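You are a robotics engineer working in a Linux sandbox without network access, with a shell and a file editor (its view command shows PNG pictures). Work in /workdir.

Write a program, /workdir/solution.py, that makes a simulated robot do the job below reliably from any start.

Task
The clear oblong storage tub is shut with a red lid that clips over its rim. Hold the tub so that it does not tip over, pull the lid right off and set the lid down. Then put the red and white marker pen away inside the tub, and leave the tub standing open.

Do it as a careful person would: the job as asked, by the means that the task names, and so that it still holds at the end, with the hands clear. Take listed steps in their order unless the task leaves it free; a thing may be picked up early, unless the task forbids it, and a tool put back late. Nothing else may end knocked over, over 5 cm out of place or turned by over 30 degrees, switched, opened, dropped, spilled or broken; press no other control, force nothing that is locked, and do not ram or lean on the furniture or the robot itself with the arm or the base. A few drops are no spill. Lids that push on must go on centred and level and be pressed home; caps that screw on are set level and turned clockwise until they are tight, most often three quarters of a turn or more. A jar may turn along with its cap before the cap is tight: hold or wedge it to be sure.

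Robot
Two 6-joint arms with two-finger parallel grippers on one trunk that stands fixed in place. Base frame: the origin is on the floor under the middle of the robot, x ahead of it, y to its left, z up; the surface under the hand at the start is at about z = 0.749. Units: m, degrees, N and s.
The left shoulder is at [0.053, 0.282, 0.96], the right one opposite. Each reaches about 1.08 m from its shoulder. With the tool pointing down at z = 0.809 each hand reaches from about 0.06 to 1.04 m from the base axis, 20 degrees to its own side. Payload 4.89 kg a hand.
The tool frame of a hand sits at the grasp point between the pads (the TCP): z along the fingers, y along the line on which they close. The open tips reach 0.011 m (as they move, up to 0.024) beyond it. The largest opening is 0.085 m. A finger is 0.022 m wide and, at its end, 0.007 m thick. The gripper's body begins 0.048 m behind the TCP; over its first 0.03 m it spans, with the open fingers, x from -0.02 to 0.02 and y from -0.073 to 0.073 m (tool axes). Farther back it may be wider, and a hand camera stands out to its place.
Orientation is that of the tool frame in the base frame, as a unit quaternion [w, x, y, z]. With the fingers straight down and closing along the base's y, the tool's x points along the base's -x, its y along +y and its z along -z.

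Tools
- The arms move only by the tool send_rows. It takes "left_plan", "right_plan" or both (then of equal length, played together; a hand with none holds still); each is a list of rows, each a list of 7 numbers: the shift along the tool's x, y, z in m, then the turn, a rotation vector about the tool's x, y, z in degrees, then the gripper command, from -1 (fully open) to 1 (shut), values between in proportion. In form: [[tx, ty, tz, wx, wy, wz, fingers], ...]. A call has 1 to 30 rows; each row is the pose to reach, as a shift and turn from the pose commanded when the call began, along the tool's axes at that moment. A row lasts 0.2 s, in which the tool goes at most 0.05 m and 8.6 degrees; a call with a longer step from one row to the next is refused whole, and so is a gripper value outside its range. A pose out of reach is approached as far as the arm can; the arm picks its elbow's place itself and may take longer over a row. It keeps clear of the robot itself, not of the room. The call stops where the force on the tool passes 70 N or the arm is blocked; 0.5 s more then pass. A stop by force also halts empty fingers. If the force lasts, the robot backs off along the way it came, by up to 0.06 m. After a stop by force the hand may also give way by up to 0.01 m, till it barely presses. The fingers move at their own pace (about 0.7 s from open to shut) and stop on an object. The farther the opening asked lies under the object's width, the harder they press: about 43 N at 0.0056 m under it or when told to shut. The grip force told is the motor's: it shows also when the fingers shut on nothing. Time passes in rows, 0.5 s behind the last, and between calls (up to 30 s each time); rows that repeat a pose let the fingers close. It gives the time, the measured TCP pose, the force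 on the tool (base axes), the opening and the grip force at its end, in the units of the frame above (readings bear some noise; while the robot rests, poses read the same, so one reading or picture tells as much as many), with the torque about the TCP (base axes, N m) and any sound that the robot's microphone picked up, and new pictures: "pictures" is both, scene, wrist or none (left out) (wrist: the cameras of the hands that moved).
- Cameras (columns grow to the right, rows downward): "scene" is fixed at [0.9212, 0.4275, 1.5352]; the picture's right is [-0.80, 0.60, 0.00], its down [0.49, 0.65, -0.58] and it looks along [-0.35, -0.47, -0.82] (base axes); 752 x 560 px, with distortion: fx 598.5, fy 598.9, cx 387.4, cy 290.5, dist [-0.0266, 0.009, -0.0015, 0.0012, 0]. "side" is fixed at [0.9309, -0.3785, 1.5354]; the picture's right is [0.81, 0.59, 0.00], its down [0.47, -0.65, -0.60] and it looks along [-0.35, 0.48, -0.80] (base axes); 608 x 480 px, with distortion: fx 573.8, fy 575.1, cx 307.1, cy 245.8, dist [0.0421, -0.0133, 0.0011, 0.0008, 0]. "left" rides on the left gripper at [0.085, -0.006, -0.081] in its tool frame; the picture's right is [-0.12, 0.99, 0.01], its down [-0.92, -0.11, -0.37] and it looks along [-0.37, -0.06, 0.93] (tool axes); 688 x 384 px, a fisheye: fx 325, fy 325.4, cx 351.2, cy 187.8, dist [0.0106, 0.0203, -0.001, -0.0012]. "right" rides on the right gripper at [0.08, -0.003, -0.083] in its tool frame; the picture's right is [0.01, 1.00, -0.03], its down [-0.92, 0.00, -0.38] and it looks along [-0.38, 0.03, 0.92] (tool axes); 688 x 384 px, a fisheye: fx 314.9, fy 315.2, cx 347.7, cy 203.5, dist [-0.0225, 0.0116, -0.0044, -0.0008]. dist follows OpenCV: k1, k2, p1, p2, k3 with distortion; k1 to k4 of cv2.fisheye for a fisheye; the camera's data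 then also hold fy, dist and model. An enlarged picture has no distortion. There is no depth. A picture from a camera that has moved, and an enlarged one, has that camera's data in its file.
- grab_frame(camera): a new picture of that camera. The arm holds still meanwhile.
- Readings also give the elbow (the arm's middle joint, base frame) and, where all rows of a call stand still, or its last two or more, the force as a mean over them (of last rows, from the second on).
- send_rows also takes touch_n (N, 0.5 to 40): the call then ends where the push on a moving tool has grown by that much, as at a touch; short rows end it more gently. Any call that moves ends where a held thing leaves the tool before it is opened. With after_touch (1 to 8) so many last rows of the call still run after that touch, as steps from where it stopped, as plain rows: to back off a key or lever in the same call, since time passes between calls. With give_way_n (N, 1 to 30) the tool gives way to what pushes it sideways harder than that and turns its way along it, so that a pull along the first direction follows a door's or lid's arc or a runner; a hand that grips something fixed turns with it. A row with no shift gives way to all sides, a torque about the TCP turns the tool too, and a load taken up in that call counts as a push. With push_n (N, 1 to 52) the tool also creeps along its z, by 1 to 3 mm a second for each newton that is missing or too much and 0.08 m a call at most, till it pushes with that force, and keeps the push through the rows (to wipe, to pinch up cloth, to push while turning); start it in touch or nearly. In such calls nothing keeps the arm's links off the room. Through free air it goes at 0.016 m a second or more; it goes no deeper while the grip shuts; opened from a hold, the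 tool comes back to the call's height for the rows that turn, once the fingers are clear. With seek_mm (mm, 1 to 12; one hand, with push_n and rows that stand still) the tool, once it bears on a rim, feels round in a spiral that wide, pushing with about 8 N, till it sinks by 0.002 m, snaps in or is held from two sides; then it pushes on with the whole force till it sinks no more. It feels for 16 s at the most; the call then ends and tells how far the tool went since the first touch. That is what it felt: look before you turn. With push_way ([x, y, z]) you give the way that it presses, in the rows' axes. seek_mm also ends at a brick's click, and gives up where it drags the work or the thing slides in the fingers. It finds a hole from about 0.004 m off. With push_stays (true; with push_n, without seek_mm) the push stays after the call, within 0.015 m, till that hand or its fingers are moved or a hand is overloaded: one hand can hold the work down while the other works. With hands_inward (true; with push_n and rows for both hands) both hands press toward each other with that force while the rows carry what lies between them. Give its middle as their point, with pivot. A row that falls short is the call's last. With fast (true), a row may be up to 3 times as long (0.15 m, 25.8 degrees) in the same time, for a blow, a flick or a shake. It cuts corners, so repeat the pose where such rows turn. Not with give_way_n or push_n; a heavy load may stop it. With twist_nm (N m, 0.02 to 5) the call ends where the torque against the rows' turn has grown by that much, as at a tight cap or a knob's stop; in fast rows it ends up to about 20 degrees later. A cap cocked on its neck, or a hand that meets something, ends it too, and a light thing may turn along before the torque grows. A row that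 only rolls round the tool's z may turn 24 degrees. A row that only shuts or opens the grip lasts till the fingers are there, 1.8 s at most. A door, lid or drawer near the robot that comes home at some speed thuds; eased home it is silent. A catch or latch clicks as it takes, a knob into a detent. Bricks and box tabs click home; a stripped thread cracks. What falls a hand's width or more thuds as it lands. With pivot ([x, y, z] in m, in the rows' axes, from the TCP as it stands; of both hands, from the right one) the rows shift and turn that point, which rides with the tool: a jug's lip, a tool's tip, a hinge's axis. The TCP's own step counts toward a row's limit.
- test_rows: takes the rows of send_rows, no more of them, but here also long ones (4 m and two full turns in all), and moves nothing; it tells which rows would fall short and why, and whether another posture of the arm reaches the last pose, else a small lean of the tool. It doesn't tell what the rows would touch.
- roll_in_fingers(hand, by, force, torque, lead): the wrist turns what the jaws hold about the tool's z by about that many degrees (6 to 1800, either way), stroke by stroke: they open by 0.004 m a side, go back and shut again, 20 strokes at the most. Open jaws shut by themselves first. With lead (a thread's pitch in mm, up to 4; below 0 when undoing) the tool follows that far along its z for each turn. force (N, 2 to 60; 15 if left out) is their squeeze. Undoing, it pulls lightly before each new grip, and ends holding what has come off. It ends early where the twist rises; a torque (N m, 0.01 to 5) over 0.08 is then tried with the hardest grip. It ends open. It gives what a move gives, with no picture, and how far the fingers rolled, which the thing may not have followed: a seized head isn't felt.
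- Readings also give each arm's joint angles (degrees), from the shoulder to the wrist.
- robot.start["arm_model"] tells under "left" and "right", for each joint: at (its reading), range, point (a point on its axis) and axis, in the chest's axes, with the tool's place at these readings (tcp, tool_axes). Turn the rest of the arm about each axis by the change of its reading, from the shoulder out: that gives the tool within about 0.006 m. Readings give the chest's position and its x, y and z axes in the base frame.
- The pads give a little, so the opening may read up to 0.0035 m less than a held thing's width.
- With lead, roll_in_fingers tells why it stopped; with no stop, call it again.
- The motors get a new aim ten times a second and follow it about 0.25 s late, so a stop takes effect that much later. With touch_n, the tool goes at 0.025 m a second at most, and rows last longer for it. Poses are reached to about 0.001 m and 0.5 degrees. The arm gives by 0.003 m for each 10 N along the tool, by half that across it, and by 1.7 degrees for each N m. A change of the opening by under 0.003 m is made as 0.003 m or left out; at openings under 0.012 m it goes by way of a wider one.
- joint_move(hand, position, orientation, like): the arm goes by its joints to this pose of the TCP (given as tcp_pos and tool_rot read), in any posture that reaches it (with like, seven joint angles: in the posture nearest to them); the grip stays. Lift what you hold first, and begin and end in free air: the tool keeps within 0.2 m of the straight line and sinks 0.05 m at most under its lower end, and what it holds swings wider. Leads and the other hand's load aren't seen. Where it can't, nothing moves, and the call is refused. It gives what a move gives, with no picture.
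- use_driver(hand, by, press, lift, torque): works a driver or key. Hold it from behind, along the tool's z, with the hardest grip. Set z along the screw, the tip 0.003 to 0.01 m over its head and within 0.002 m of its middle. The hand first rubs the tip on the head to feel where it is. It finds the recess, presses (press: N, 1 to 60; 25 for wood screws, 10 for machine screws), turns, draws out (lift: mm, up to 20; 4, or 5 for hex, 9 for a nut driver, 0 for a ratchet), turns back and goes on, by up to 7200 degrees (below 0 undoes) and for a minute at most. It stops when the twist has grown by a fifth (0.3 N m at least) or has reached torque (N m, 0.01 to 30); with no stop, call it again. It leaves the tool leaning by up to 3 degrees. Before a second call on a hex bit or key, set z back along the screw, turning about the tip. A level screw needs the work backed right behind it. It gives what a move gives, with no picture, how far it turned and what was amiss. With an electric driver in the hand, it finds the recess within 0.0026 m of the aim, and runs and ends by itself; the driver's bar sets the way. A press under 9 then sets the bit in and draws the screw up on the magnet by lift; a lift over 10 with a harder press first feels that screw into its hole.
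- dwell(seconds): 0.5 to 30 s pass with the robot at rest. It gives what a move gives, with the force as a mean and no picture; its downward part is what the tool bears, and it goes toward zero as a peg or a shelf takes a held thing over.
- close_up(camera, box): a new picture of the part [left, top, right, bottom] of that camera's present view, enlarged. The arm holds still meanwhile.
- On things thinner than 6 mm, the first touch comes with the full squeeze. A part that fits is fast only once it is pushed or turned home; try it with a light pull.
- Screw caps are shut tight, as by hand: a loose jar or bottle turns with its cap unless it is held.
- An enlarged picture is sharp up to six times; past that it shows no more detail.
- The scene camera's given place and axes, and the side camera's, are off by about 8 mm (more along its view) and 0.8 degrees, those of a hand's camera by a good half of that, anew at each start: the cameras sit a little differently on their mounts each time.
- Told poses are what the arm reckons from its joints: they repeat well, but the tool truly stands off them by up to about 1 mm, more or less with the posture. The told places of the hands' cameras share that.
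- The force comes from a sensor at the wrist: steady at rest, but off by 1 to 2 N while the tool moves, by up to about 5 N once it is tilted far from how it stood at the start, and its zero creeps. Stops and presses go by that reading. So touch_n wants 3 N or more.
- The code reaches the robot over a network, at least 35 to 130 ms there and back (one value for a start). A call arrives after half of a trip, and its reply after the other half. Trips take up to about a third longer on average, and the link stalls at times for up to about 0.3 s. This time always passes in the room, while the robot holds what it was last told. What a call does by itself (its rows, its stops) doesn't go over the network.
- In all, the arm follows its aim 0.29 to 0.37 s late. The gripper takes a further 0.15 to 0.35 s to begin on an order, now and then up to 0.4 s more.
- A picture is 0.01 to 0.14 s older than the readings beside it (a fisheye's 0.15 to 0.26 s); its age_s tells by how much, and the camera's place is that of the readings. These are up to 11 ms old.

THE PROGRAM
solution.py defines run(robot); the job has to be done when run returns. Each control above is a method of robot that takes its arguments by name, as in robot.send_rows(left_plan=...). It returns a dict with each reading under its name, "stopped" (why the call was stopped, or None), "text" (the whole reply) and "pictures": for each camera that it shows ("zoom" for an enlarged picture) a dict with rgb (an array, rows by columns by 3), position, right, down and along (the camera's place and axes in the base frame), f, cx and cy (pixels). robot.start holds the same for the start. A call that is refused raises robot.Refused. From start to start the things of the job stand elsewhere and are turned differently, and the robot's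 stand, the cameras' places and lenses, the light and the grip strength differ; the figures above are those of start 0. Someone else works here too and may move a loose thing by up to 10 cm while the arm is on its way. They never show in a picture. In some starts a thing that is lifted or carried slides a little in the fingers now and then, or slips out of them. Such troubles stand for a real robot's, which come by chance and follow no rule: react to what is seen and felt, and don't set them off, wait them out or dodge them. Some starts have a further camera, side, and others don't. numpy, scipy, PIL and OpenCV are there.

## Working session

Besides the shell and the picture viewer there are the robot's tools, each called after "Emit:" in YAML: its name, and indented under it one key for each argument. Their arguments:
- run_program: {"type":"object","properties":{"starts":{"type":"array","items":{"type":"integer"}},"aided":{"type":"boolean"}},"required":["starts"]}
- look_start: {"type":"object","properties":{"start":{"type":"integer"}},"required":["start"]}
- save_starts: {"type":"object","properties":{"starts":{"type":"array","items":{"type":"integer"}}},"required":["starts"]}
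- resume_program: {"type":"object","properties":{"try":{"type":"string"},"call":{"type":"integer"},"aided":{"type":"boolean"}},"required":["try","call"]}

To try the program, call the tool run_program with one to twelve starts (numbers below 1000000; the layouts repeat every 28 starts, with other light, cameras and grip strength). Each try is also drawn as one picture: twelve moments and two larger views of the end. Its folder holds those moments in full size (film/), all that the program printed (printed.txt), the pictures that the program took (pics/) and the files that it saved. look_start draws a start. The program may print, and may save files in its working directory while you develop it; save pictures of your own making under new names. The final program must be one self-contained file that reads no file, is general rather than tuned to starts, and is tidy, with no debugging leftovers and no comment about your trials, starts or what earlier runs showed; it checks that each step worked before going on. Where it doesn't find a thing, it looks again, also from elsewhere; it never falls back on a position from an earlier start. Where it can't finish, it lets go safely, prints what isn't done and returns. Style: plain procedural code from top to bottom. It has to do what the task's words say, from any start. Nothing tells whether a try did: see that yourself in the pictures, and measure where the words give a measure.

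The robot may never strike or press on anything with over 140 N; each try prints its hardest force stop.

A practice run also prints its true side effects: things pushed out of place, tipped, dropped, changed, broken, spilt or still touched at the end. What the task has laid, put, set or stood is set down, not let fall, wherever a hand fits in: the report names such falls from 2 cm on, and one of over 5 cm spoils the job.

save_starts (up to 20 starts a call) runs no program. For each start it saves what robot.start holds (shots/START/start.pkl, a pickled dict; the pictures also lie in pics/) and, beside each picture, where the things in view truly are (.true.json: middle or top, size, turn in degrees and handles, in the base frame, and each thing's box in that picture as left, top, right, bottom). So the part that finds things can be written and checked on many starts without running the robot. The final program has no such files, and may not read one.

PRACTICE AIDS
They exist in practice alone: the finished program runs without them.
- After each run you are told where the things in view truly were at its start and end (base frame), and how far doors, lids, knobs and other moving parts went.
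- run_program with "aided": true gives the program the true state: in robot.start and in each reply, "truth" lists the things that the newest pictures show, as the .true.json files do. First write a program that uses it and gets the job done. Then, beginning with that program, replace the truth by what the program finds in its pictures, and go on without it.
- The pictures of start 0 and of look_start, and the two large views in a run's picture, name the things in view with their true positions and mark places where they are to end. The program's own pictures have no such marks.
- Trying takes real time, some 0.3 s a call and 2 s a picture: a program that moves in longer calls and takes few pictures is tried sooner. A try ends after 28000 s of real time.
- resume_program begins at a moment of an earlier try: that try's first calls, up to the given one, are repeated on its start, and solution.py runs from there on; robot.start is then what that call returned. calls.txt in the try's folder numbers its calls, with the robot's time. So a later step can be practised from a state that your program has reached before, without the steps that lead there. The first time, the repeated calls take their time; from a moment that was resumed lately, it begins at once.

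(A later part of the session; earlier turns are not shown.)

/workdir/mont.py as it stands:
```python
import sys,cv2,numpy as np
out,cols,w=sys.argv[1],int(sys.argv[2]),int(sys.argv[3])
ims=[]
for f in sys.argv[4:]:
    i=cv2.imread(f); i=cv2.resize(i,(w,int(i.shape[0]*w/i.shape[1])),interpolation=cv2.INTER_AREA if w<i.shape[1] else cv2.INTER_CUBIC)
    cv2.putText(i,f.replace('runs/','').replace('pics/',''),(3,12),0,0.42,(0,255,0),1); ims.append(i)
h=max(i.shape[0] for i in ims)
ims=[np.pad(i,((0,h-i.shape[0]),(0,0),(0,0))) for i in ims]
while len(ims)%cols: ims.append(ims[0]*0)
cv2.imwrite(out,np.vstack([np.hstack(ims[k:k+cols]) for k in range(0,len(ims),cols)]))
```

View /workdir/m0.png

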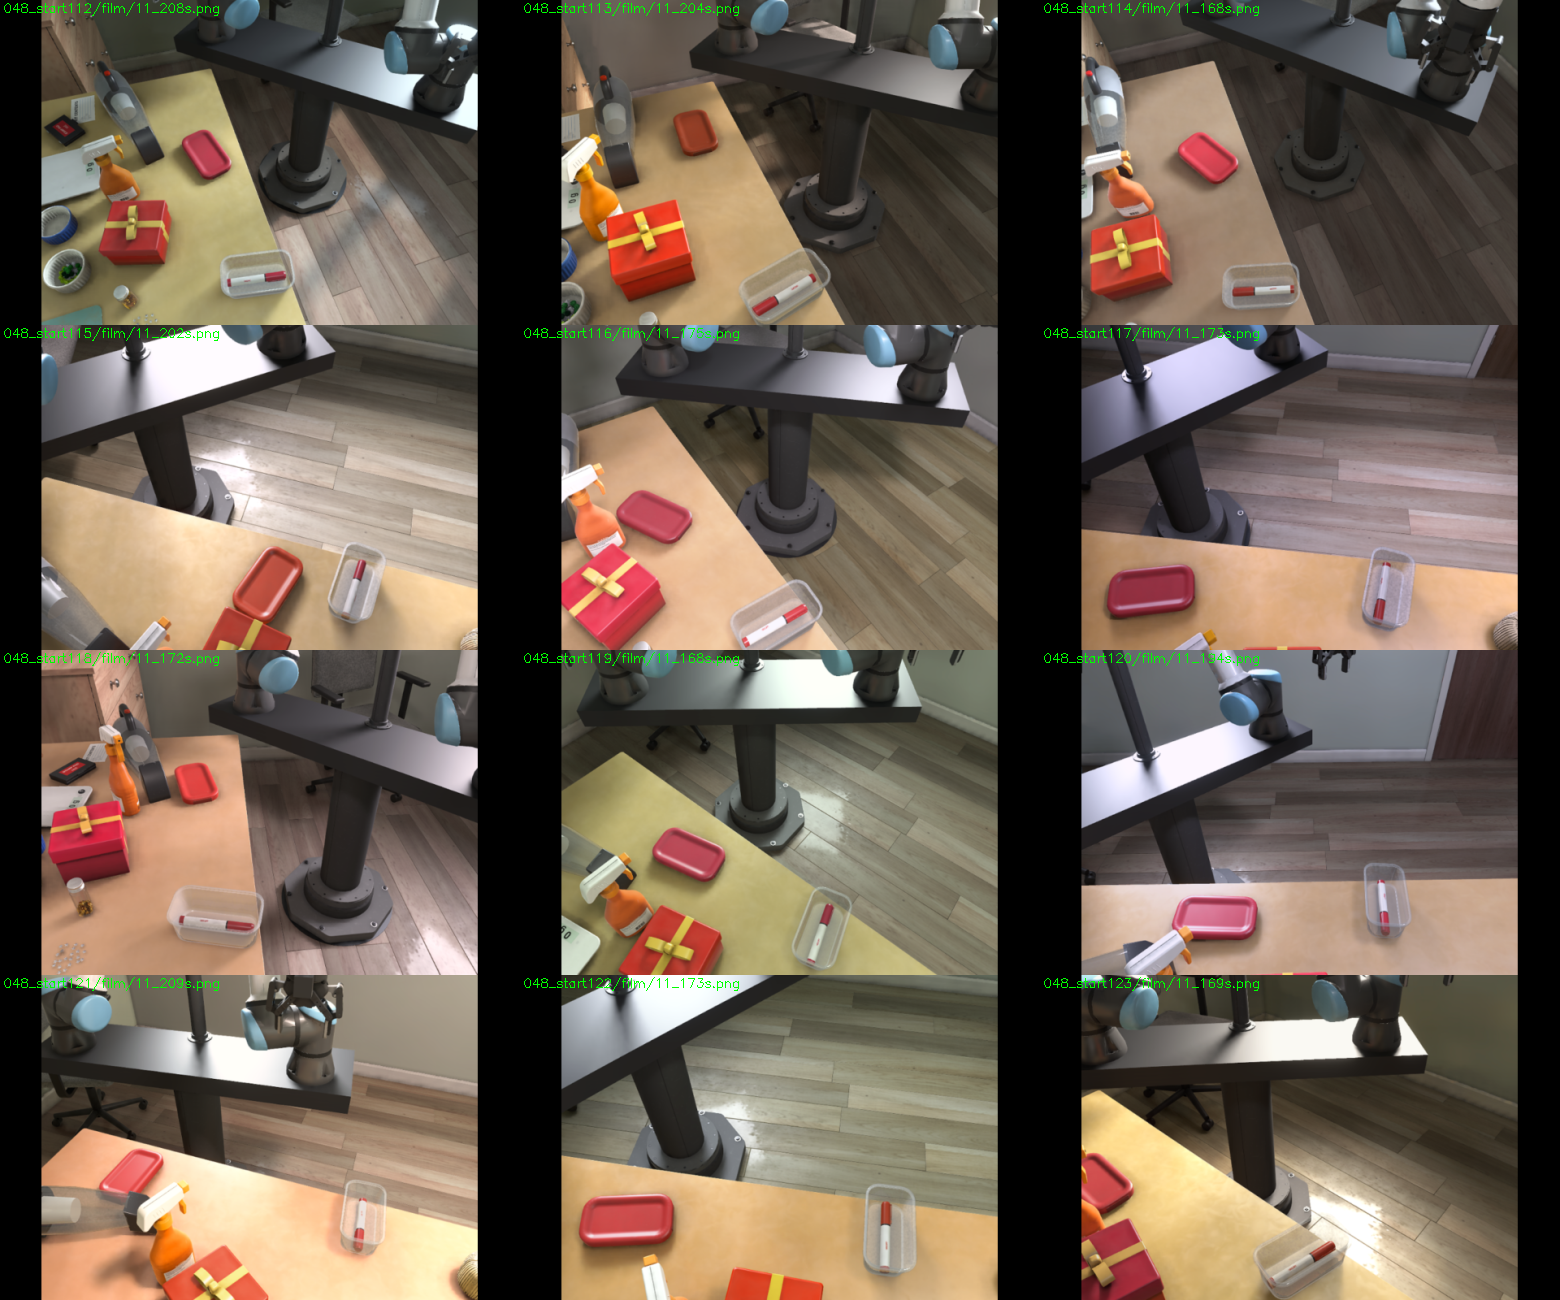

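Emit:
run_program:
  starts: [124,125,126,127,128,129,130,131]

```text
start 124: the program ran to its end; ended at 167 s after 86 calls; force stops 0; side effects: none; picture: runs/049_start124/film.png
truly, at the start (base frame, m): trimmings tub middle [0.856, 0.216, 0.79], turned -42.0 degrees; marker pen middle [0.597, -0.089, 0.769], turned -130.0 degrees; small spray bottle trigger middle [0.806, -0.189, 0.94], turned to -0.0 degrees (shut 0.0, open 20.0); lid middle [0.856, 0.216, 0.819], turned -42.0 degrees; hand vacuum power button middle [0.604, -0.474, 0.912], slid to -0.0 (shut 0.0, open 0.002); small spray bottle middle [0.833, -0.204, 0.872], turned -29.0 degrees; hand vacuum middle [0.639, -0.402, 0.836], turned -116.0 degrees
truly, at the end (base frame, m): trimmings tub middle [0.856, 0.216, 0.79], turned -42.0 degrees; marker pen middle [0.859, 0.216, 0.773], turned 138.0 degrees; hand vacuum power button middle [0.604, -0.474, 0.912], slid to -0.0 (shut 0.0, open 0.002); hand vacuum middle [0.639, -0.402, 0.836], turned -116.0 degrees
truly, parts that move: small spray bottle trigger turns from 0 (shut) to 20 (open) degrees: -0 at the start, -0 to -0 on the way, -0 at the end; hand vacuum power button slides from 0 (shut) to 2 (open) mm: -0 at the start, -0 to -0 on the way, -0 at the end; kitchen scale tare button slides from 0 (shut) to 2 (open) mm: -0 at the start, -0 to -0 on the way, -0 at the end; ink pad lid turns from 0 (shut) to 178 (open) degrees: -0 at the start, -0 to -0 on the way, -0 at the end; top pedestal drawer slides from 0 (shut) to 455 (open) mm: 0 at the start, 0 to 0 on the way, 0 at the end
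The lid lies on the table, and the pen is inside the open tub.

start 125: the program ran to its end; ended at 165 s after 86 calls; force stops 0; side effects: none; picture: runs/049_start125/film.png
truly, at the start (base frame, m): trimmings tub middle [0.856, 0.107, 0.779], turned -45.0 degrees; marker pen middle [0.71, -0.228, 0.758], turned 72.0 degrees; small spray bottle trigger middle [0.787, -0.295, 0.929], turned to -0.0 degrees (shut 0.0, open 20.0); lid middle [0.856, 0.107, 0.809], turned -45.0 degrees; small spray bottle middle [0.812, -0.312, 0.862], turned -35.0 degrees; hand vacuum power button middle [0.576, -0.585, 0.901], slid to -0.0 (shut 0.0, open 0.002); hand vacuum middle [0.609, -0.511, 0.825], turned -114.0 degrees
truly, at the end (base frame, m): trimmings tub middle [0.856, 0.107, 0.78], turned -45.0 degrees; marker pen middle [0.857, 0.105, 0.763], turned 135.0 degrees; hand vacuum power button middle [0.576, -0.585, 0.901], slid to -0.0 (shut 0.0, open 0.002); hand vacuum middle [0.609, -0.511, 0.825], turned -114.0 degrees; lid middle [0.591, -0.245, 0.763], turned -104.0 degrees; small spray bottle trigger middle [0.787, -0.295, 0.929], turned to -0.0 degrees (shut 0.0, open 20.0)
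truly, parts that move: small spray bottle trigger turns from 0 (shut) to 20 (open) degrees: -0 at the start, -0 to -0 on the way, -0 at the end; hand vacuum power button slides from 0 (shut) to 2 (open) mm: -0 at the start, -0 to -0 on the way, -0 at the end; kitchen scale tare button slides from 0 (shut) to 2 (open) mm: -0 at the start, -0 to -0 on the way, -0 at the end; top pedestal drawer slides from 0 (shut) to 455 (open) mm: 0 at the start, 0 to 0 on the way, 0 at the end; ink pad lid turns from 0 (shut) to 178 (open) degrees: -0 at the start, -0 to -0 on the way, -0 at the end
The lid lies on the table, and the pen is inside the open tub.

start 126: the program ran to its end; ended at 170 s after 85 calls; force stops 0; side effects: none; picture: runs/049_start126/film.png
truly, at the start (base frame, m): trimmings tub middle [0.899, 0.099, 0.779], turned -38.0 degrees; marker pen middle [0.606, -0.271, 0.758], turned -173.0 degrees; small spray bottle trigger middle [0.838, -0.262, 0.929], turned to -0.0 degrees (shut 0.0, open 20.0); small spray bottle middle [0.844, -0.291, 0.861], turned -77.0 degrees; box lid middle [0.927, -0.178, 0.843], turned -114.0 degrees; hand vacuum power button middle [0.56, -0.518, 0.901], slid to -0.0 (shut 0.0, open 0.002); gift box middle [0.927, -0.178, 0.796], turned -114.0 degrees; hand vacuum middle [0.631, -0.48, 0.825], turned -152.0 degrees; kitchen scale tare button middle [0.834, -0.48, 0.768], slid to -0.0 (shut 0.0, open 0.002); gold sequin jar cap middle [1.02, -0.091, 0.822], turned -102.0 degrees
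truly, at the end (base frame, m): trimmings tub middle [0.899, 0.099, 0.779], turned -39.0 degrees; marker pen middle [0.901, 0.099, 0.762], turned 141.0 degrees; hand vacuum power button middle [0.56, -0.518, 0.901], slid to -0.0 (shut 0.0, open 0.002); hand vacuum middle [0.631, -0.48, 0.825], turned -152.0 degrees
truly, parts that move: small spray bottle trigger turns from 0 (shut) to 20 (open) degrees: -0 at the start, -0 to -0 on the way, -0 at the end; hand vacuum power button slides from 0 (shut) to 2 (open) mm: -0 at the start, -0 to -0 on the way, -0 at the end; kitchen scale tare button slides from 0 (shut) to 2 (open) mm: -0 at the start, -0 to -0 on the way, -0 at the end; top pedestal drawer slides from 0 (shut) to 455 (open) mm: 0 at the start, 0 to 0 on the way, 0 at the end; ink pad lid turns from 0 (shut) to 178 (open) degrees: -0 at the start, -0 to -0 on the way, -0 at the end
The lid lies on the table, and the pen is inside the open tub.

start 127: the program ran to its end; ended at 186 s after 100 calls; force stops 0; side effects: none; picture: runs/049_start127/film.png
truly, at the start (base frame, m): trimmings tub middle [0.853, 0.128, 0.786], turned -32.0 degrees; marker pen middle [0.75, 0.029, 0.765], turned 21.0 degrees; small spray bottle trigger middle [0.786, -0.25, 0.936], turned to -0.0 degrees (shut 0.0, open 20.0); small spray bottle middle [0.802, -0.276, 0.868], turned -60.0 degrees; lid middle [0.853, 0.128, 0.815], turned -32.0 degrees; box lid middle [0.887, -0.166, 0.852], turned -112.0 degrees; hand vacuum power button middle [0.511, -0.497, 0.908], slid to -0.0 (shut 0.0, open 0.002); gift box middle [0.887, -0.166, 0.804], turned -112.0 degrees; hand vacuum middle [0.578, -0.453, 0.832], turned -147.0 degrees
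truly, at the end (base frame, m): trimmings tub middle [0.855, 0.128, 0.786], turned -32.0 degrees; marker pen middle [0.854, 0.127, 0.769], turned -32.0 degrees; hand vacuum power button middle [0.511, -0.497, 0.908], slid to -0.0 (shut 0.0, open 0.002); hand vacuum middle [0.578, -0.453, 0.832], turned -147.0 degrees
truly, parts that move: small spray bottle trigger turns from 0 (shut) to 20 (open) degrees: -0 at the start, -0 to -0 on the way, -0 at the end; hand vacuum power button slides from 0 (shut) to 2 (open) mm: -0 at the start, -0 to -0 on the way, -0 at the end; kitchen scale tare button slides from 0 (shut) to 2 (open) mm: -0 at the start, -0 to -0 on the way, -0 at the end; ink pad lid turns from 0 (shut) to 178 (open) degrees: -0 at the start, -0 to -0 on the way, -0 at the end; glue gun power key slides from 0 (shut) to 2 (open) mm: -0 at the start, -0 to -0 on the way, -0 at the end; glue gun trigger slides from 0 (shut) to 11 (open) mm: -0 at the start, -0 to -0 on the way, -0 at the end
The lid lies on the table, and the pen is inside the open tub.

start 128: the program ran to its end; ended at 170 s after 85 calls; force stops 0; side effects: none; picture: runs/049_start128/film.png
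truly, at the start (base frame, m): trimmings tub middle [0.874, 0.176, 0.784], turned -32.0 degrees; marker pen middle [0.794, 0.018, 0.762], turned 65.0 degrees; small spray bottle trigger middle [0.761, -0.182, 0.934], turned to -0.0 degrees (shut 0.0, open 20.0); small spray bottle middle [0.79, -0.191, 0.866], turned -18.0 degrees; hand vacuum power button middle [0.575, -0.433, 0.905], slid to -0.0 (shut 0.0, open 0.002); hand vacuum middle [0.645, -0.393, 0.829], turned -151.0 degrees; box lid middle [0.913, -0.092, 0.843], turned -169.0 degrees
truly, at the end (base frame, m): trimmings tub middle [0.874, 0.175, 0.784], turned -32.0 degrees; marker pen middle [0.876, 0.176, 0.766], turned 148.0 degrees; hand vacuum power button middle [0.575, -0.433, 0.905], slid to -0.0 (shut 0.0, open 0.002); hand vacuum middle [0.645, -0.393, 0.829], turned -151.0 degrees
truly, parts that move: small spray bottle trigger turns from 0 (shut) to 20 (open) degrees: -0 at the start, -0 to -0 on the way, -0 at the end; hand vacuum power button slides from 0 (shut) to 2 (open) mm: -0 at the start, -0 to -0 on the way, -0 at the end; ink pad lid turns from 0 (shut) to 178 (open) degrees: -0 at the start, -0 to -0 on the way, -0 at the end; glue gun power key slides from 0 (shut) to 2 (open) mm: -0 at the start, -0 to -0 on the way, -0 at the end
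The lid lies on the table, and the pen is inside the open tub.

start 129: the program ran to its end; ended at 215 s after 105 calls; force stops 0; side effects: none; picture: runs/049_start129/film.png
truly, at the start (base frame, m): trimmings tub middle [0.856, 0.075, 0.771], turned -53.0 degrees; marker pen middle [0.851, -0.132, 0.75], turned 20.0 degrees; small spray bottle trigger middle [0.777, -0.295, 0.921], turned to -0.0 degrees (shut 0.0, open 20.0); small spray bottle middle [0.797, -0.319, 0.853], turned -49.0 degrees; hand vacuum power button middle [0.487, -0.531, 0.893], slid to -0.0 (shut 0.0, open 0.002); hand vacuum middle [0.559, -0.496, 0.817], turned -154.0 degrees; box lid middle [0.891, -0.244, 0.833], turned -138.0 degrees; lid middle [0.856, 0.075, 0.8], turned -53.0 degrees; gift box middle [0.891, -0.244, 0.787], turned -138.0 degrees; kitchen scale tare button middle [0.754, -0.501, 0.76], slid to -0.0 (shut 0.0, open 0.002)
truly, at the end (base frame, m): trimmings tub middle [0.857, 0.076, 0.771], turned -53.0 degrees; marker pen middle [0.856, 0.076, 0.754], turned -53.0 degrees; hand vacuum power button middle [0.487, -0.531, 0.893], slid to -0.0 (shut 0.0, open 0.002); hand vacuum middle [0.559, -0.496, 0.817], turned -154.0 degrees; small spray bottle trigger middle [0.777, -0.295, 0.921], turned to -0.0 degrees (shut 0.0, open 20.0)
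truly, parts that move: small spray bottle trigger turns from 0 (shut) to 20 (open) degrees: -0 at the start, -0 to -0 on the way, -0 at the end; hand vacuum power button slides from 0 (shut) to 2 (open) mm: -0 at the start, -0 to -0 on the way, -0 at the end; kitchen scale tare button slides from 0 (shut) to 2 (open) mm: -0 at the start, -0 to -0 on the way, -0 at the end; top pedestal drawer slides from 0 (shut) to 455 (open) mm: 0 at the start, 0 to 0 on the way, 0 at the end; ink pad lid turns from 0 (shut) to 178 (open) degrees: -0 at the start, -0 to -0 on the way, -0 at the end; glue gun trigger slides from 0 (shut) to 11 (open) mm: -0 at the start, -0 to -0 on the way, -0 at the end
The lid lies on the table, and the pen is inside the open tub.

start 130: the program ran to its end; ended at 170 s after 88 calls; force stops 0; side effects: none; picture: runs/049_start130/film.png
truly, at the start (base frame, m): trimmings tub middle [0.854, 0.123, 0.79], turned -34.0 degrees; marker pen middle [0.546, -0.183, 0.769], turned -173.0 degrees; small spray bottle trigger middle [0.735, -0.286, 0.94], turned to -0.0 degrees (shut 0.0, open 20.0); lid middle [0.854, 0.123, 0.819], turned -34.0 degrees; small spray bottle middle [0.757, -0.308, 0.872], turned -45.0 degrees; hand vacuum power button middle [0.545, -0.551, 0.912], slid to -0.0 (shut 0.0, open 0.002); box lid middle [0.886, -0.233, 0.857], turned -143.0 degrees
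truly, at the end (base frame, m): trimmings tub middle [0.854, 0.124, 0.79], turned -34.0 degrees; marker pen middle [0.856, 0.124, 0.773], turned 146.0 degrees; hand vacuum power button middle [0.545, -0.551, 0.912], slid to -0.0 (shut 0.0, open 0.002); hand vacuum middle [0.602, -0.495, 0.836], turned -135.0 degrees; small spray bottle trigger middle [0.735, -0.286, 0.94], turned to -0.0 degrees (shut 0.0, open 20.0)
truly, parts that move: small spray bottle trigger turns from 0 (shut) to 20 (open) degrees: -0 at the start, -0 to -0 on the way, -0 at the end; hand vacuum power button slides from 0 (shut) to 2 (open) mm: -0 at the start, -0 to -0 on the way, -0 at the end; kitchen scale tare button slides from 0 (shut) to 2 (open) mm: -0 at the start, -0 to -0 on the way, -0 at the end; ink pad lid turns from 0 (shut) to 178 (open) degrees: -0 at the start, -0 to -0 on the way, -0 at the end; top pedestal drawer slides from 0 (shut) to 455 (open) mm: 0 at the start, 0 to 0 on the way, 0 at the end
The lid lies on the table, and the pen is inside the open tub.

start 131: the program ran to its end; ended at 201 s after 103 calls; force stops 0; side effects: none; picture: runs/049_start131/film.png
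truly, at the start (base frame, m): trimmings tub middle [0.874, 0.037, 0.77], turned -52.0 degrees; marker pen middle [0.761, -0.053, 0.749], turned 148.0 degrees; small spray bottle trigger middle [0.721, -0.278, 0.92], turned to -0.0 degrees (shut 0.0, open 20.0); small spray bottle middle [0.732, -0.306, 0.852], turned -70.0 degrees; hand vacuum power button middle [0.513, -0.57, 0.892], slid to -0.0 (shut 0.0, open 0.002); box lid middle [0.87, -0.249, 0.836], turned -110.0 degrees; hand vacuum middle [0.569, -0.512, 0.816], turned -134.0 degrees; lid middle [0.874, 0.037, 0.799], turned -52.0 degrees
truly, at the end (base frame, m): trimmings tub middle [0.875, 0.037, 0.77], turned -51.0 degrees; marker pen middle [0.876, 0.039, 0.752], turned 129.0 degrees; hand vacuum power button middle [0.513, -0.57, 0.892], slid to -0.0 (shut 0.0, open 0.002); hand vacuum middle [0.569, -0.512, 0.816], turned -134.0 degrees; small spray bottle trigger middle [0.721, -0.278, 0.92], turned to -0.0 degrees (shut 0.0, open 20.0)
truly, parts that move: small spray bottle trigger turns from 0 (shut) to 20 (open) degrees: -0 at the start, -0 to -0 on the way, -0 at the end; hand vacuum power button slides from 0 (shut) to 2 (open) mm: -0 at the start, -0 to -0 on the way, -0 at the end; kitchen scale tare button slides from 0 (shut) to 2 (open) mm: -0 at the start, -0 to -0 on the way, -0 at the end; glue gun trigger slides from 0 (shut) to 11 (open) mm: -0 at the start, -0 to -0 on the way, -0 at the end
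The lid lies on the table, and the pen is inside the open tub.
```

Emit:
run_program:
  starts: [132,133,134,135,136,137,138,139]

```text
start 132: the program ran to its end; ended at 195 s after 99 calls; force stops 0; side effects: none; picture: runs/050_start132/film.png
truly, at the start (base frame, m): trimmings tub middle [0.87, 0.081, 0.789], turned -66.0 degrees; marker pen middle [0.588, -0.135, 0.767], turned -69.0 degrees; small spray bottle trigger middle [0.746, -0.285, 0.939], turned to -0.0 degrees (shut 0.0, open 20.0); small spray bottle middle [0.761, -0.312, 0.871], turned -62.0 degrees; box lid middle [0.871, -0.199, 0.851], turned -110.0 degrees; gift box middle [0.871, -0.199, 0.805], turned -110.0 degrees; hand vacuum power button middle [0.52, -0.545, 0.91], slid to -0.0 (shut 0.0, open 0.002); gold sequin jar cap middle [0.978, -0.121, 0.832], turned 166.0 degrees; hand vacuum middle [0.582, -0.493, 0.834], turned -140.0 degrees; lid middle [0.87, 0.081, 0.818], turned -66.0 degrees; gold sequin jar middle [0.978, -0.121, 0.797], turned 166.0 degrees; kitchen scale tare button middle [0.786, -0.519, 0.778], slid to -0.0 (shut 0.0, open 0.002)
truly, at the end (base frame, m): trimmings tub middle [0.87, 0.08, 0.789], turned -67.0 degrees; marker pen middle [0.874, 0.08, 0.772], turned -67.0 degrees; hand vacuum power button middle [0.52, -0.545, 0.91], slid to -0.0 (shut 0.0, open 0.002); hand vacuum middle [0.582, -0.493, 0.834], turned -140.0 degrees; lid middle [0.546, -0.343, 0.772], turned -140.0 degrees; small spray bottle trigger middle [0.746, -0.285, 0.939], turned to -0.0 degrees (shut 0.0, open 20.0)
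truly, parts that move: small spray bottle trigger turns from 0 (shut) to 20 (open) degrees: -0 at the start, -0 to -0 on the way, -0 at the end; hand vacuum power button slides from 0 (shut) to 2 (open) mm: -0 at the start, -0 to -0 on the way, -0 at the end; kitchen scale tare button slides from 0 (shut) to 2 (open) mm: -0 at the start, -0 to -0 on the way, -0 at the end; top pedestal drawer slides from 0 (shut) to 455 (open) mm: 0 at the start, 0 to 0 on the way, 0 at the end; ink pad lid turns from 0 (shut) to 178 (open) degrees: -0 at the start, -0 to -0 on the way, -0 at the end
The lid lies on the table, and the pen is inside the open tub.

start 133: the program ran to its end; ended at 215 s after 105 calls; force stops 0; side effects: none; picture: runs/050_start133/film.png
truly, at the start (base frame, m): trimmings tub middle [0.85, 0.185, 0.778], turned -54.0 degrees; marker pen middle [0.743, -0.159, 0.757], turned -146.0 degrees; small spray bottle trigger middle [0.783, -0.239, 0.928], turned to -0.0 degrees (shut 0.0, open 20.0); small spray bottle middle [0.812, -0.25, 0.86], turned -20.0 degrees; hand vacuum power button middle [0.606, -0.489, 0.9], slid to -0.0 (shut 0.0, open 0.002); lid middle [0.85, 0.185, 0.807], turned -54.0 degrees; hand vacuum middle [0.628, -0.411, 0.824], turned -106.0 degrees; box lid middle [0.935, -0.098, 0.838], turned -164.0 degrees; kitchen scale tare button middle [0.822, -0.392, 0.767], slid to -0.0 (shut 0.0, open 0.002); gift box middle [0.935, -0.098, 0.793], turned -164.0 degrees
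truly, at the end (base frame, m): trimmings tub middle [0.85, 0.185, 0.778], turned -54.0 degrees; marker pen middle [0.843, 0.182, 0.761], turned -54.0 degrees; hand vacuum power button middle [0.606, -0.489, 0.9], slid to -0.0 (shut 0.0, open 0.002); hand vacuum middle [0.628, -0.411, 0.824], turned -106.0 degrees
truly, parts that move: small spray bottle trigger turns from 0 (shut) to 20 (open) degrees: -0 at the start, -0 to -0 on the way, -0 at the end; hand vacuum power button slides from 0 (shut) to 2 (open) mm: -0 at the start, -0 to -0 on the way, -0 at the end; kitchen scale tare button slides from 0 (shut) to 2 (open) mm: -0 at the start, -0 to -0 on the way, -0 at the end
The lid lies on the table, and the pen is inside the open tub.

start 134: the program ran to its end; ended at 170 s after 85 calls; force stops 0; side effects: none; picture: runs/050_start134/film.png
truly, at the start (base frame, m): trimmings tub middle [0.889, 0.055, 0.782], turned -51.0 degrees; marker pen middle [0.821, -0.125, 0.761], turned -175.0 degrees; small spray bottle trigger middle [0.761, -0.318, 0.932], turned to -0.0 degrees (shut 0.0, open 20.0); lid middle [0.889, 0.055, 0.812], turned -51.0 degrees; small spray bottle middle [0.791, -0.321, 0.865], turned -6.0 degrees; hand vacuum power button middle [0.557, -0.579, 0.904], slid to -0.0 (shut 0.0, open 0.002)
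truly, at the end (base frame, m): trimmings tub middle [0.89, 0.054, 0.783], turned -51.0 degrees; marker pen middle [0.892, 0.053, 0.765], turned 129.0 degrees; hand vacuum power button middle [0.557, -0.579, 0.904], slid to -0.0 (shut 0.0, open 0.002); hand vacuum middle [0.595, -0.508, 0.828], turned -118.0 degrees; small spray bottle trigger middle [0.761, -0.318, 0.932], turned to -0.0 degrees (shut 0.0, open 20.0)
truly, parts that move: small spray bottle trigger turns from 0 (shut) to 20 (open) degrees: -0 at the start, -0 to -0 on the way, -0 at the end; hand vacuum power button slides from 0 (shut) to 2 (open) mm: -0 at the start, -0 to -0 on the way, -0 at the end; kitchen scale tare button slides from 0 (shut) to 2 (open) mm: -0 at the start, -0 to -0 on the way, -0 at the end; top pedestal drawer slides from 0 (shut) to 455 (open) mm: 0 at the start, 0 to 0 on the way, 0 at the end; glue gun power key slides from 0 (shut) to 2 (open) mm: -0 at the start, -0 to -0 on the way, -0 at the end; glue gun trigger slides from 0 (shut) to 11 (open) mm: -0 at the start, -0 to -0 on the way, -0 at the end
The lid lies on the table, and the pen is inside the open tub.

start 135: the program ran to its end; ended at 199 s after 104 calls; force stops 0; side effects: none; picture: runs/050_start135/film.png
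truly, at the start (base frame, m): trimmings tub middle [0.527, 0.623, 0.779], turned 9.0 degrees; marker pen middle [0.552, 0.303, 0.757], turned -14.0 degrees; lid middle [0.527, 0.623, 0.808], turned 9.0 degrees; hand vacuum power button middle [0.725, -0.069, 0.9], slid to -0.0 (shut 0.0, open 0.002); small spray bottle trigger middle [0.68, 0.298, 0.929], turned to -0.0 degrees (shut 0.0, open 20.0); hand vacuum middle [0.728, 0.011, 0.824], turned -92.0 degrees; box lid middle [0.746, 0.437, 0.841], turned -140.0 degrees; small spray bottle middle [0.7, 0.275, 0.861], turned -49.0 degrees
truly, at the end (base frame, m): trimmings tub middle [0.528, 0.622, 0.779], turned 10.0 degrees; marker pen middle [0.53, 0.625, 0.761], turned 10.0 degrees; small spray bottle trigger middle [0.68, 0.298, 0.929], turned to -0.0 degrees (shut 0.0, open 20.0); lid middle [0.54, 0.187, 0.762], turned -4.0 degrees; small spray bottle middle [0.7, 0.275, 0.861], turned -49.0 degrees; box lid middle [0.746, 0.437, 0.841], turned -140.0 degrees
truly, parts that move: hand vacuum power button slides from 0 (shut) to 2 (open) mm: -0 at the start, -0 to -0 on the way, -0 at the end; small spray bottle trigger turns from 0 (shut) to 20 (open) degrees: -0 at the start, -0 to -0 on the way, -0 at the end; kitchen scale tare button slides from 0 (shut) to 2 (open) mm: -0 at the start, -0 to -0 on the way, -0 at the end; ink pad lid turns from 0 (shut) to 178 (open) degrees: -0 at the start, -0 to -0 on the way, -0 at the end; top pedestal drawer slides from 0 (shut) to 455 (open) mm: 0 at the start, 0 to 0 on the way, 0 at the end
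The lid lies on the table, and the pen is inside the open tub.

start 136: the program ran to its end; ended at 235 s after 122 calls; force stops 0; side effects: none; picture: runs/050_start136/film.png
truly, at the start (base frame, m): trimmings tub middle [0.827, 0.13, 0.782], turned -56.0 degrees; marker pen middle [0.588, -0.116, 0.761], turned -41.0 degrees; small spray bottle trigger middle [0.769, -0.26, 0.932], turned to -0.0 degrees (shut 0.0, open 20.0); lid middle [0.827, 0.13, 0.811], turned -56.0 degrees; small spray bottle middle [0.781, -0.288, 0.864], turned -66.0 degrees; hand vacuum power button middle [0.529, -0.509, 0.904], slid to -0.0 (shut 0.0, open 0.002); box lid middle [0.862, -0.173, 0.849], turned -154.0 degrees; hand vacuum middle [0.574, -0.443, 0.828], turned -124.0 degrees; gift box middle [0.862, -0.173, 0.8], turned -154.0 degrees
truly, at the end (base frame, m): trimmings tub middle [0.83, 0.13, 0.782], turned -55.0 degrees; marker pen middle [0.83, 0.129, 0.766], turned -56.0 degrees; hand vacuum power button middle [0.529, -0.509, 0.904], slid to -0.0 (shut 0.0, open 0.002); hand vacuum middle [0.574, -0.443, 0.828], turned -124.0 degrees; lid middle [0.49, -0.242, 0.765], turned -121.0 degrees; small spray bottle trigger middle [0.769, -0.26, 0.932], turned to -0.0 degrees (shut 0.0, open 20.0)
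truly, parts that move: small spray bottle trigger turns from 0 (shut) to 20 (open) degrees: -0 at the start, -0 to -0 on the way, -0 at the end; hand vacuum power button slides from 0 (shut) to 2 (open) mm: -0 at the start, -0 to -0 on the way, -0 at the end; top pedestal drawer slides from 0 (shut) to 455 (open) mm: 0 at the start, 0 to 0 on the way, 0 at the end; kitchen scale tare button slides from 0 (shut) to 2 (open) mm: -0 at the start, -0 to -0 on the way, -0 at the end; ink pad lid turns from 0 (shut) to 178 (open) degrees: -0 at the start, -0 to -0 on the way, -0 at the end
The lid lies on the table, and the pen is inside the open tub.

start 137: the program ran to its end; ended at 175 s after 84 calls; force stops 0; side effects: none; picture: runs/050_start137/film.png
truly, at the start (base frame, m): trimmings tub middle [0.853, 0.193, 0.79], turned -43.0 degrees; marker pen middle [0.735, 0.052, 0.768], turned -68.0 degrees; small spray bottle trigger middle [0.757, -0.148, 0.94], turned to -0.0 degrees (shut 0.0, open 20.0); small spray bottle middle [0.775, -0.173, 0.872], turned -55.0 degrees; lid middle [0.853, 0.193, 0.819], turned -43.0 degrees; hand vacuum power button middle [0.56, -0.459, 0.911], slid to -0.0 (shut 0.0, open 0.002); box lid middle [0.917, -0.097, 0.856], turned -141.0 degrees
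truly, at the end (base frame, m): trimmings tub middle [0.854, 0.192, 0.79], turned -43.0 degrees; marker pen middle [0.852, 0.192, 0.772], turned -43.0 degrees; hand vacuum power button middle [0.56, -0.459, 0.911], slid to -0.0 (shut 0.0, open 0.002); hand vacuum middle [0.613, -0.398, 0.835], turned -131.0 degrees; packing card middle [0.632, -0.586, 0.76], turned -134.0 degrees
truly, parts that move: small spray bottle trigger turns from 0 (shut) to 20 (open) degrees: -0 at the start, -0 to -0 on the way, -0 at the end; hand vacuum power button slides from 0 (shut) to 2 (open) mm: -0 at the start, -0 to -0 on the way, -0 at the end; kitchen scale tare button slides from 0 (shut) to 2 (open) mm: -0 at the start, -0 to -0 on the way, -0 at the end
The lid lies on the table, and the pen is inside the open tub.

start 138: the program ran to its end; ended at 164 s after 82 calls; force stops 0; side effects: none; picture: runs/050_start138/film.png
truly, at the start (base frame, m): trimmings tub middle [0.836, 0.171, 0.776], turned -48.0 degrees; marker pen middle [0.805, -0.001, 0.755], turned -69.0 degrees; small spray bottle trigger middle [0.79, -0.245, 0.926], turned to -0.0 degrees (shut 0.0, open 20.0); lid middle [0.836, 0.171, 0.805], turned -48.0 degrees; small spray bottle middle [0.81, -0.268, 0.858], turned -49.0 degrees
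truly, at the end (base frame, m): trimmings tub middle [0.835, 0.171, 0.776], turned -48.0 degrees; marker pen middle [0.836, 0.17, 0.759], turned -47.0 degrees; hand vacuum power button middle [0.6, -0.516, 0.898], slid to -0.0 (shut 0.0, open 0.002); hand vacuum middle [0.651, -0.454, 0.821], turned -129.0 degrees
truly, parts that move: small spray bottle trigger turns from 0 (shut) to 20 (open) degrees: -0 at the start, -0 to -0 on the way, -0 at the end; hand vacuum power button slides from 0 (shut) to 2 (open) mm: -0 at the start, -0 to -0 on the way, -0 at the end; kitchen scale tare button slides from 0 (shut) to 2 (open) mm: -0 at the start, -0 to -0 on the way, -0 at the end; top pedestal drawer slides from 0 (shut) to 455 (open) mm: 0 at the start, 0 to 0 on the way, 0 at the end; glue gun trigger slides from 0 (shut) to 11 (open) mm: -0 at the start, -0 to -0 on the way, -0 at the end; glue gun power key slides from 0 (shut) to 2 (open) mm: -0 at the start, -0 to -0 on the way, -0 at the end
The lid lies on the table, and the pen is inside the open tub.

start 139: the program ran to its end; ended at 176 s after 85 calls; force stops 0; side effects: none; picture: runs/050_start139/film.png
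truly, at the start (base frame, m): trimmings tub middle [0.544, 0.635, 0.779], turned -20.0 degrees; marker pen middle [0.679, 0.53, 0.758], turned 81.0 degrees; hand vacuum power button middle [0.735, -0.066, 0.901], slid to -0.0 (shut 0.0, open 0.002); small spray bottle trigger middle [0.746, 0.267, 0.929], turned to -0.0 degrees (shut 0.0, open 20.0); lid middle [0.544, 0.635, 0.808], turned -20.0 degrees; hand vacuum middle [0.741, 0.014, 0.825], turned -95.0 degrees; small spray bottle middle [0.776, 0.272, 0.861], turned 11.0 degrees; ball of twine middle [0.659, 0.857, 0.782], turned -130.0 degrees
truly, at the end (base frame, m): trimmings tub middle [0.544, 0.635, 0.779], turned -20.0 degrees; marker pen middle [0.546, 0.636, 0.762], turned 160.0 degrees; lid middle [0.557, 0.379, 0.762], turned -6.0 degrees; small spray bottle trigger middle [0.746, 0.267, 0.929], turned to -0.0 degrees (shut 0.0, open 20.0)
truly, parts that move: hand vacuum power button slides from 0 (shut) to 2 (open) mm: -0 at the start, -0 to -0 on the way, -0 at the end; small spray bottle trigger turns from 0 (shut) to 20 (open) degrees: -0 at the start, -0 to -0 on the way, -0 at the end; top pedestal drawer slides from 0 (shut) to 455 (open) mm: 0 at the start, 0 to 0 on the way, 0 at the end; glue gun power key slides from 0 (shut) to 2 (open) mm: -0 at the start, -0 to -0 on the way, -0 at the end
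The lid lies on the table, and the pen is inside the open tub.
```

```bash
cd /workdir && python mont.py m0.png 4 420 $(for n in $(seq 124 139); do ls runs/0*_start$n/film/11_*; done); cat runs/050_start136/calls.txt | awk '{printf "%s ", $0; if (NR%6==0) print ""}' | cut -c1-250; ls runs/050_start136/pics | grep png | tr '\n' ' '
```

```text
1 0.1 s grab_frame 2 0.9 s grab_frame 3 3.7 s joint_move 4 4.8 s dwell 5 6.5 s joint_move 6 7.7 s dwell 
7 7.8 s grab_frame 8 10.5 s joint_move 9 11.6 s dwell 10 11.7 s grab_frame 11 14.4 s joint_move 12 15.5 s dwell 
13 15.6 s grab_frame 14 19.2 s joint_move 15 20.3 s dwell 16 25.5 s send_rows 17 25.6 s grab_frame 18 29.4 s send_rows 
19 29.5 s grab_frame 20 33.9 s send_rows 21 34.0 s grab_frame 22 36.2 s send_rows 23 39.5 s joint_move 24 40.6 s dwell 
25 40.7 s grab_frame 26 44.3 s joint_move 27 45.4 s dwell 28 47.7 s send_rows 29 52.1 s send_rows 30 55.6 s send_rows 
31 57.0 s send_rows 32 58.9 s send_rows 33 64.3 s send_rows 34 64.4 s grab_frame 35 64.8 s grab_frame 36 65.1 s grab_frame 
37 65.4 s grab_frame 38 73.8 s send_rows 39 75.6 s send_rows 40 79.6 s send_rows 41 81.8 s send_rows 42 85.1 s send_rows 
43 87.3 s send_rows 44 89.4 s send_rows 45 92.6 s joint_move 46 93.7 s dwell 47 93.8 s grab_frame 48 95.9 s joint_move 
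49 97.0 s dwell 50 98.8 s send_rows 51 102.0 s send_rows 52 104.1 s send_rows 53 107.5 s joint_move 54 108.5 s dwell 
55 108.6 s grab_frame 56 111.3 s joint_move 57 112.5 s dwell 58 112.6 s grab_frame 59 115.6 s joint_move 60 116.7 s dwell 
61 116.8 s grab_frame 62 120.4 s joint_move 63 121.5 s dwell 64 124.0 s send_rows 65 124.1 s grab_frame 66 126.9 s send_rows 
67 129.1 s send_rows 68 130.7 s joint_move 69 131.8 s dwell 70 131.9 s grab_frame 71 134.7 s joint_move 72 135.8 s dwell 
73 136.0 s grab_frame 74 139.0 s joint_move 75 140.1 s dwell 76 140.2 s grab_frame 77 145.4 s joint_move 78 146.5 s dwell 
79 149.1 s send_rows 80 149.3 s grab_frame 81 152.9 s send_rows 82 153.0 s grab_frame 83 155.0 s send_rows 84 161.4 s send_rows 
85 166.6 s send_rows 86 168.7 s send_rows 87 171.8 s send_rows 88 174.2 s send_rows 89 175.8 s joint_move 90 176.9 s dwell 
91 177.0 s grab_frame 92 179.4 s joint_move 93 180.5 s dwell 94 180.6 s grab_frame 95 183.6 s joint_move 96 184.7 s dwell 
97 184.8 s grab_frame 98 188.2 s joint_move 99 189.3 s dwell 100 191.7 s send_rows 101 191.8 s grab_frame 102 195.4 s send_rows 
103 195.5 s grab_frame 104 197.3 s send_rows 105 202.9 s send_rows 106 203.1 s grab_frame 107 207.2 s send_rows 108 211.9 s send_rows 
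109 214.3 s send_rows 110 217.2 s send_rows 111 219.6 s send_rows 112 221.0 s joint_move 113 222.1 s dwell 114 222.2 s grab_frame 
115 224.4 s joint_move 116 225.5 s dwell 117 225.6 s grab_frame 118 228.5 s joint_move 119 229.7 s dwell 120 229.8 s grab_frame 
121 233.5 s joint_move 122 234.6 s dwell 
000_left.png 000_right.png 000_scene.png 000_side.png 001_scene.png 002_scene.png 008_left.png 012_left.png 015_left.png 021_left.png 023_left.png 026_left.png 031_right.png 044_scene.png 045_side.png 046_right.png 047_left.png 061_right.png 071_left.png 075_left.png 078_left.png 083_left.png 089_left.png 093_left.png 096_left.png 101_left.png 103_left.png 115_left.png 118_left.png 121_left.png 126_left.png 128_left.png 132_left.png 141_left.png 144_left.png 148_left.png 
```

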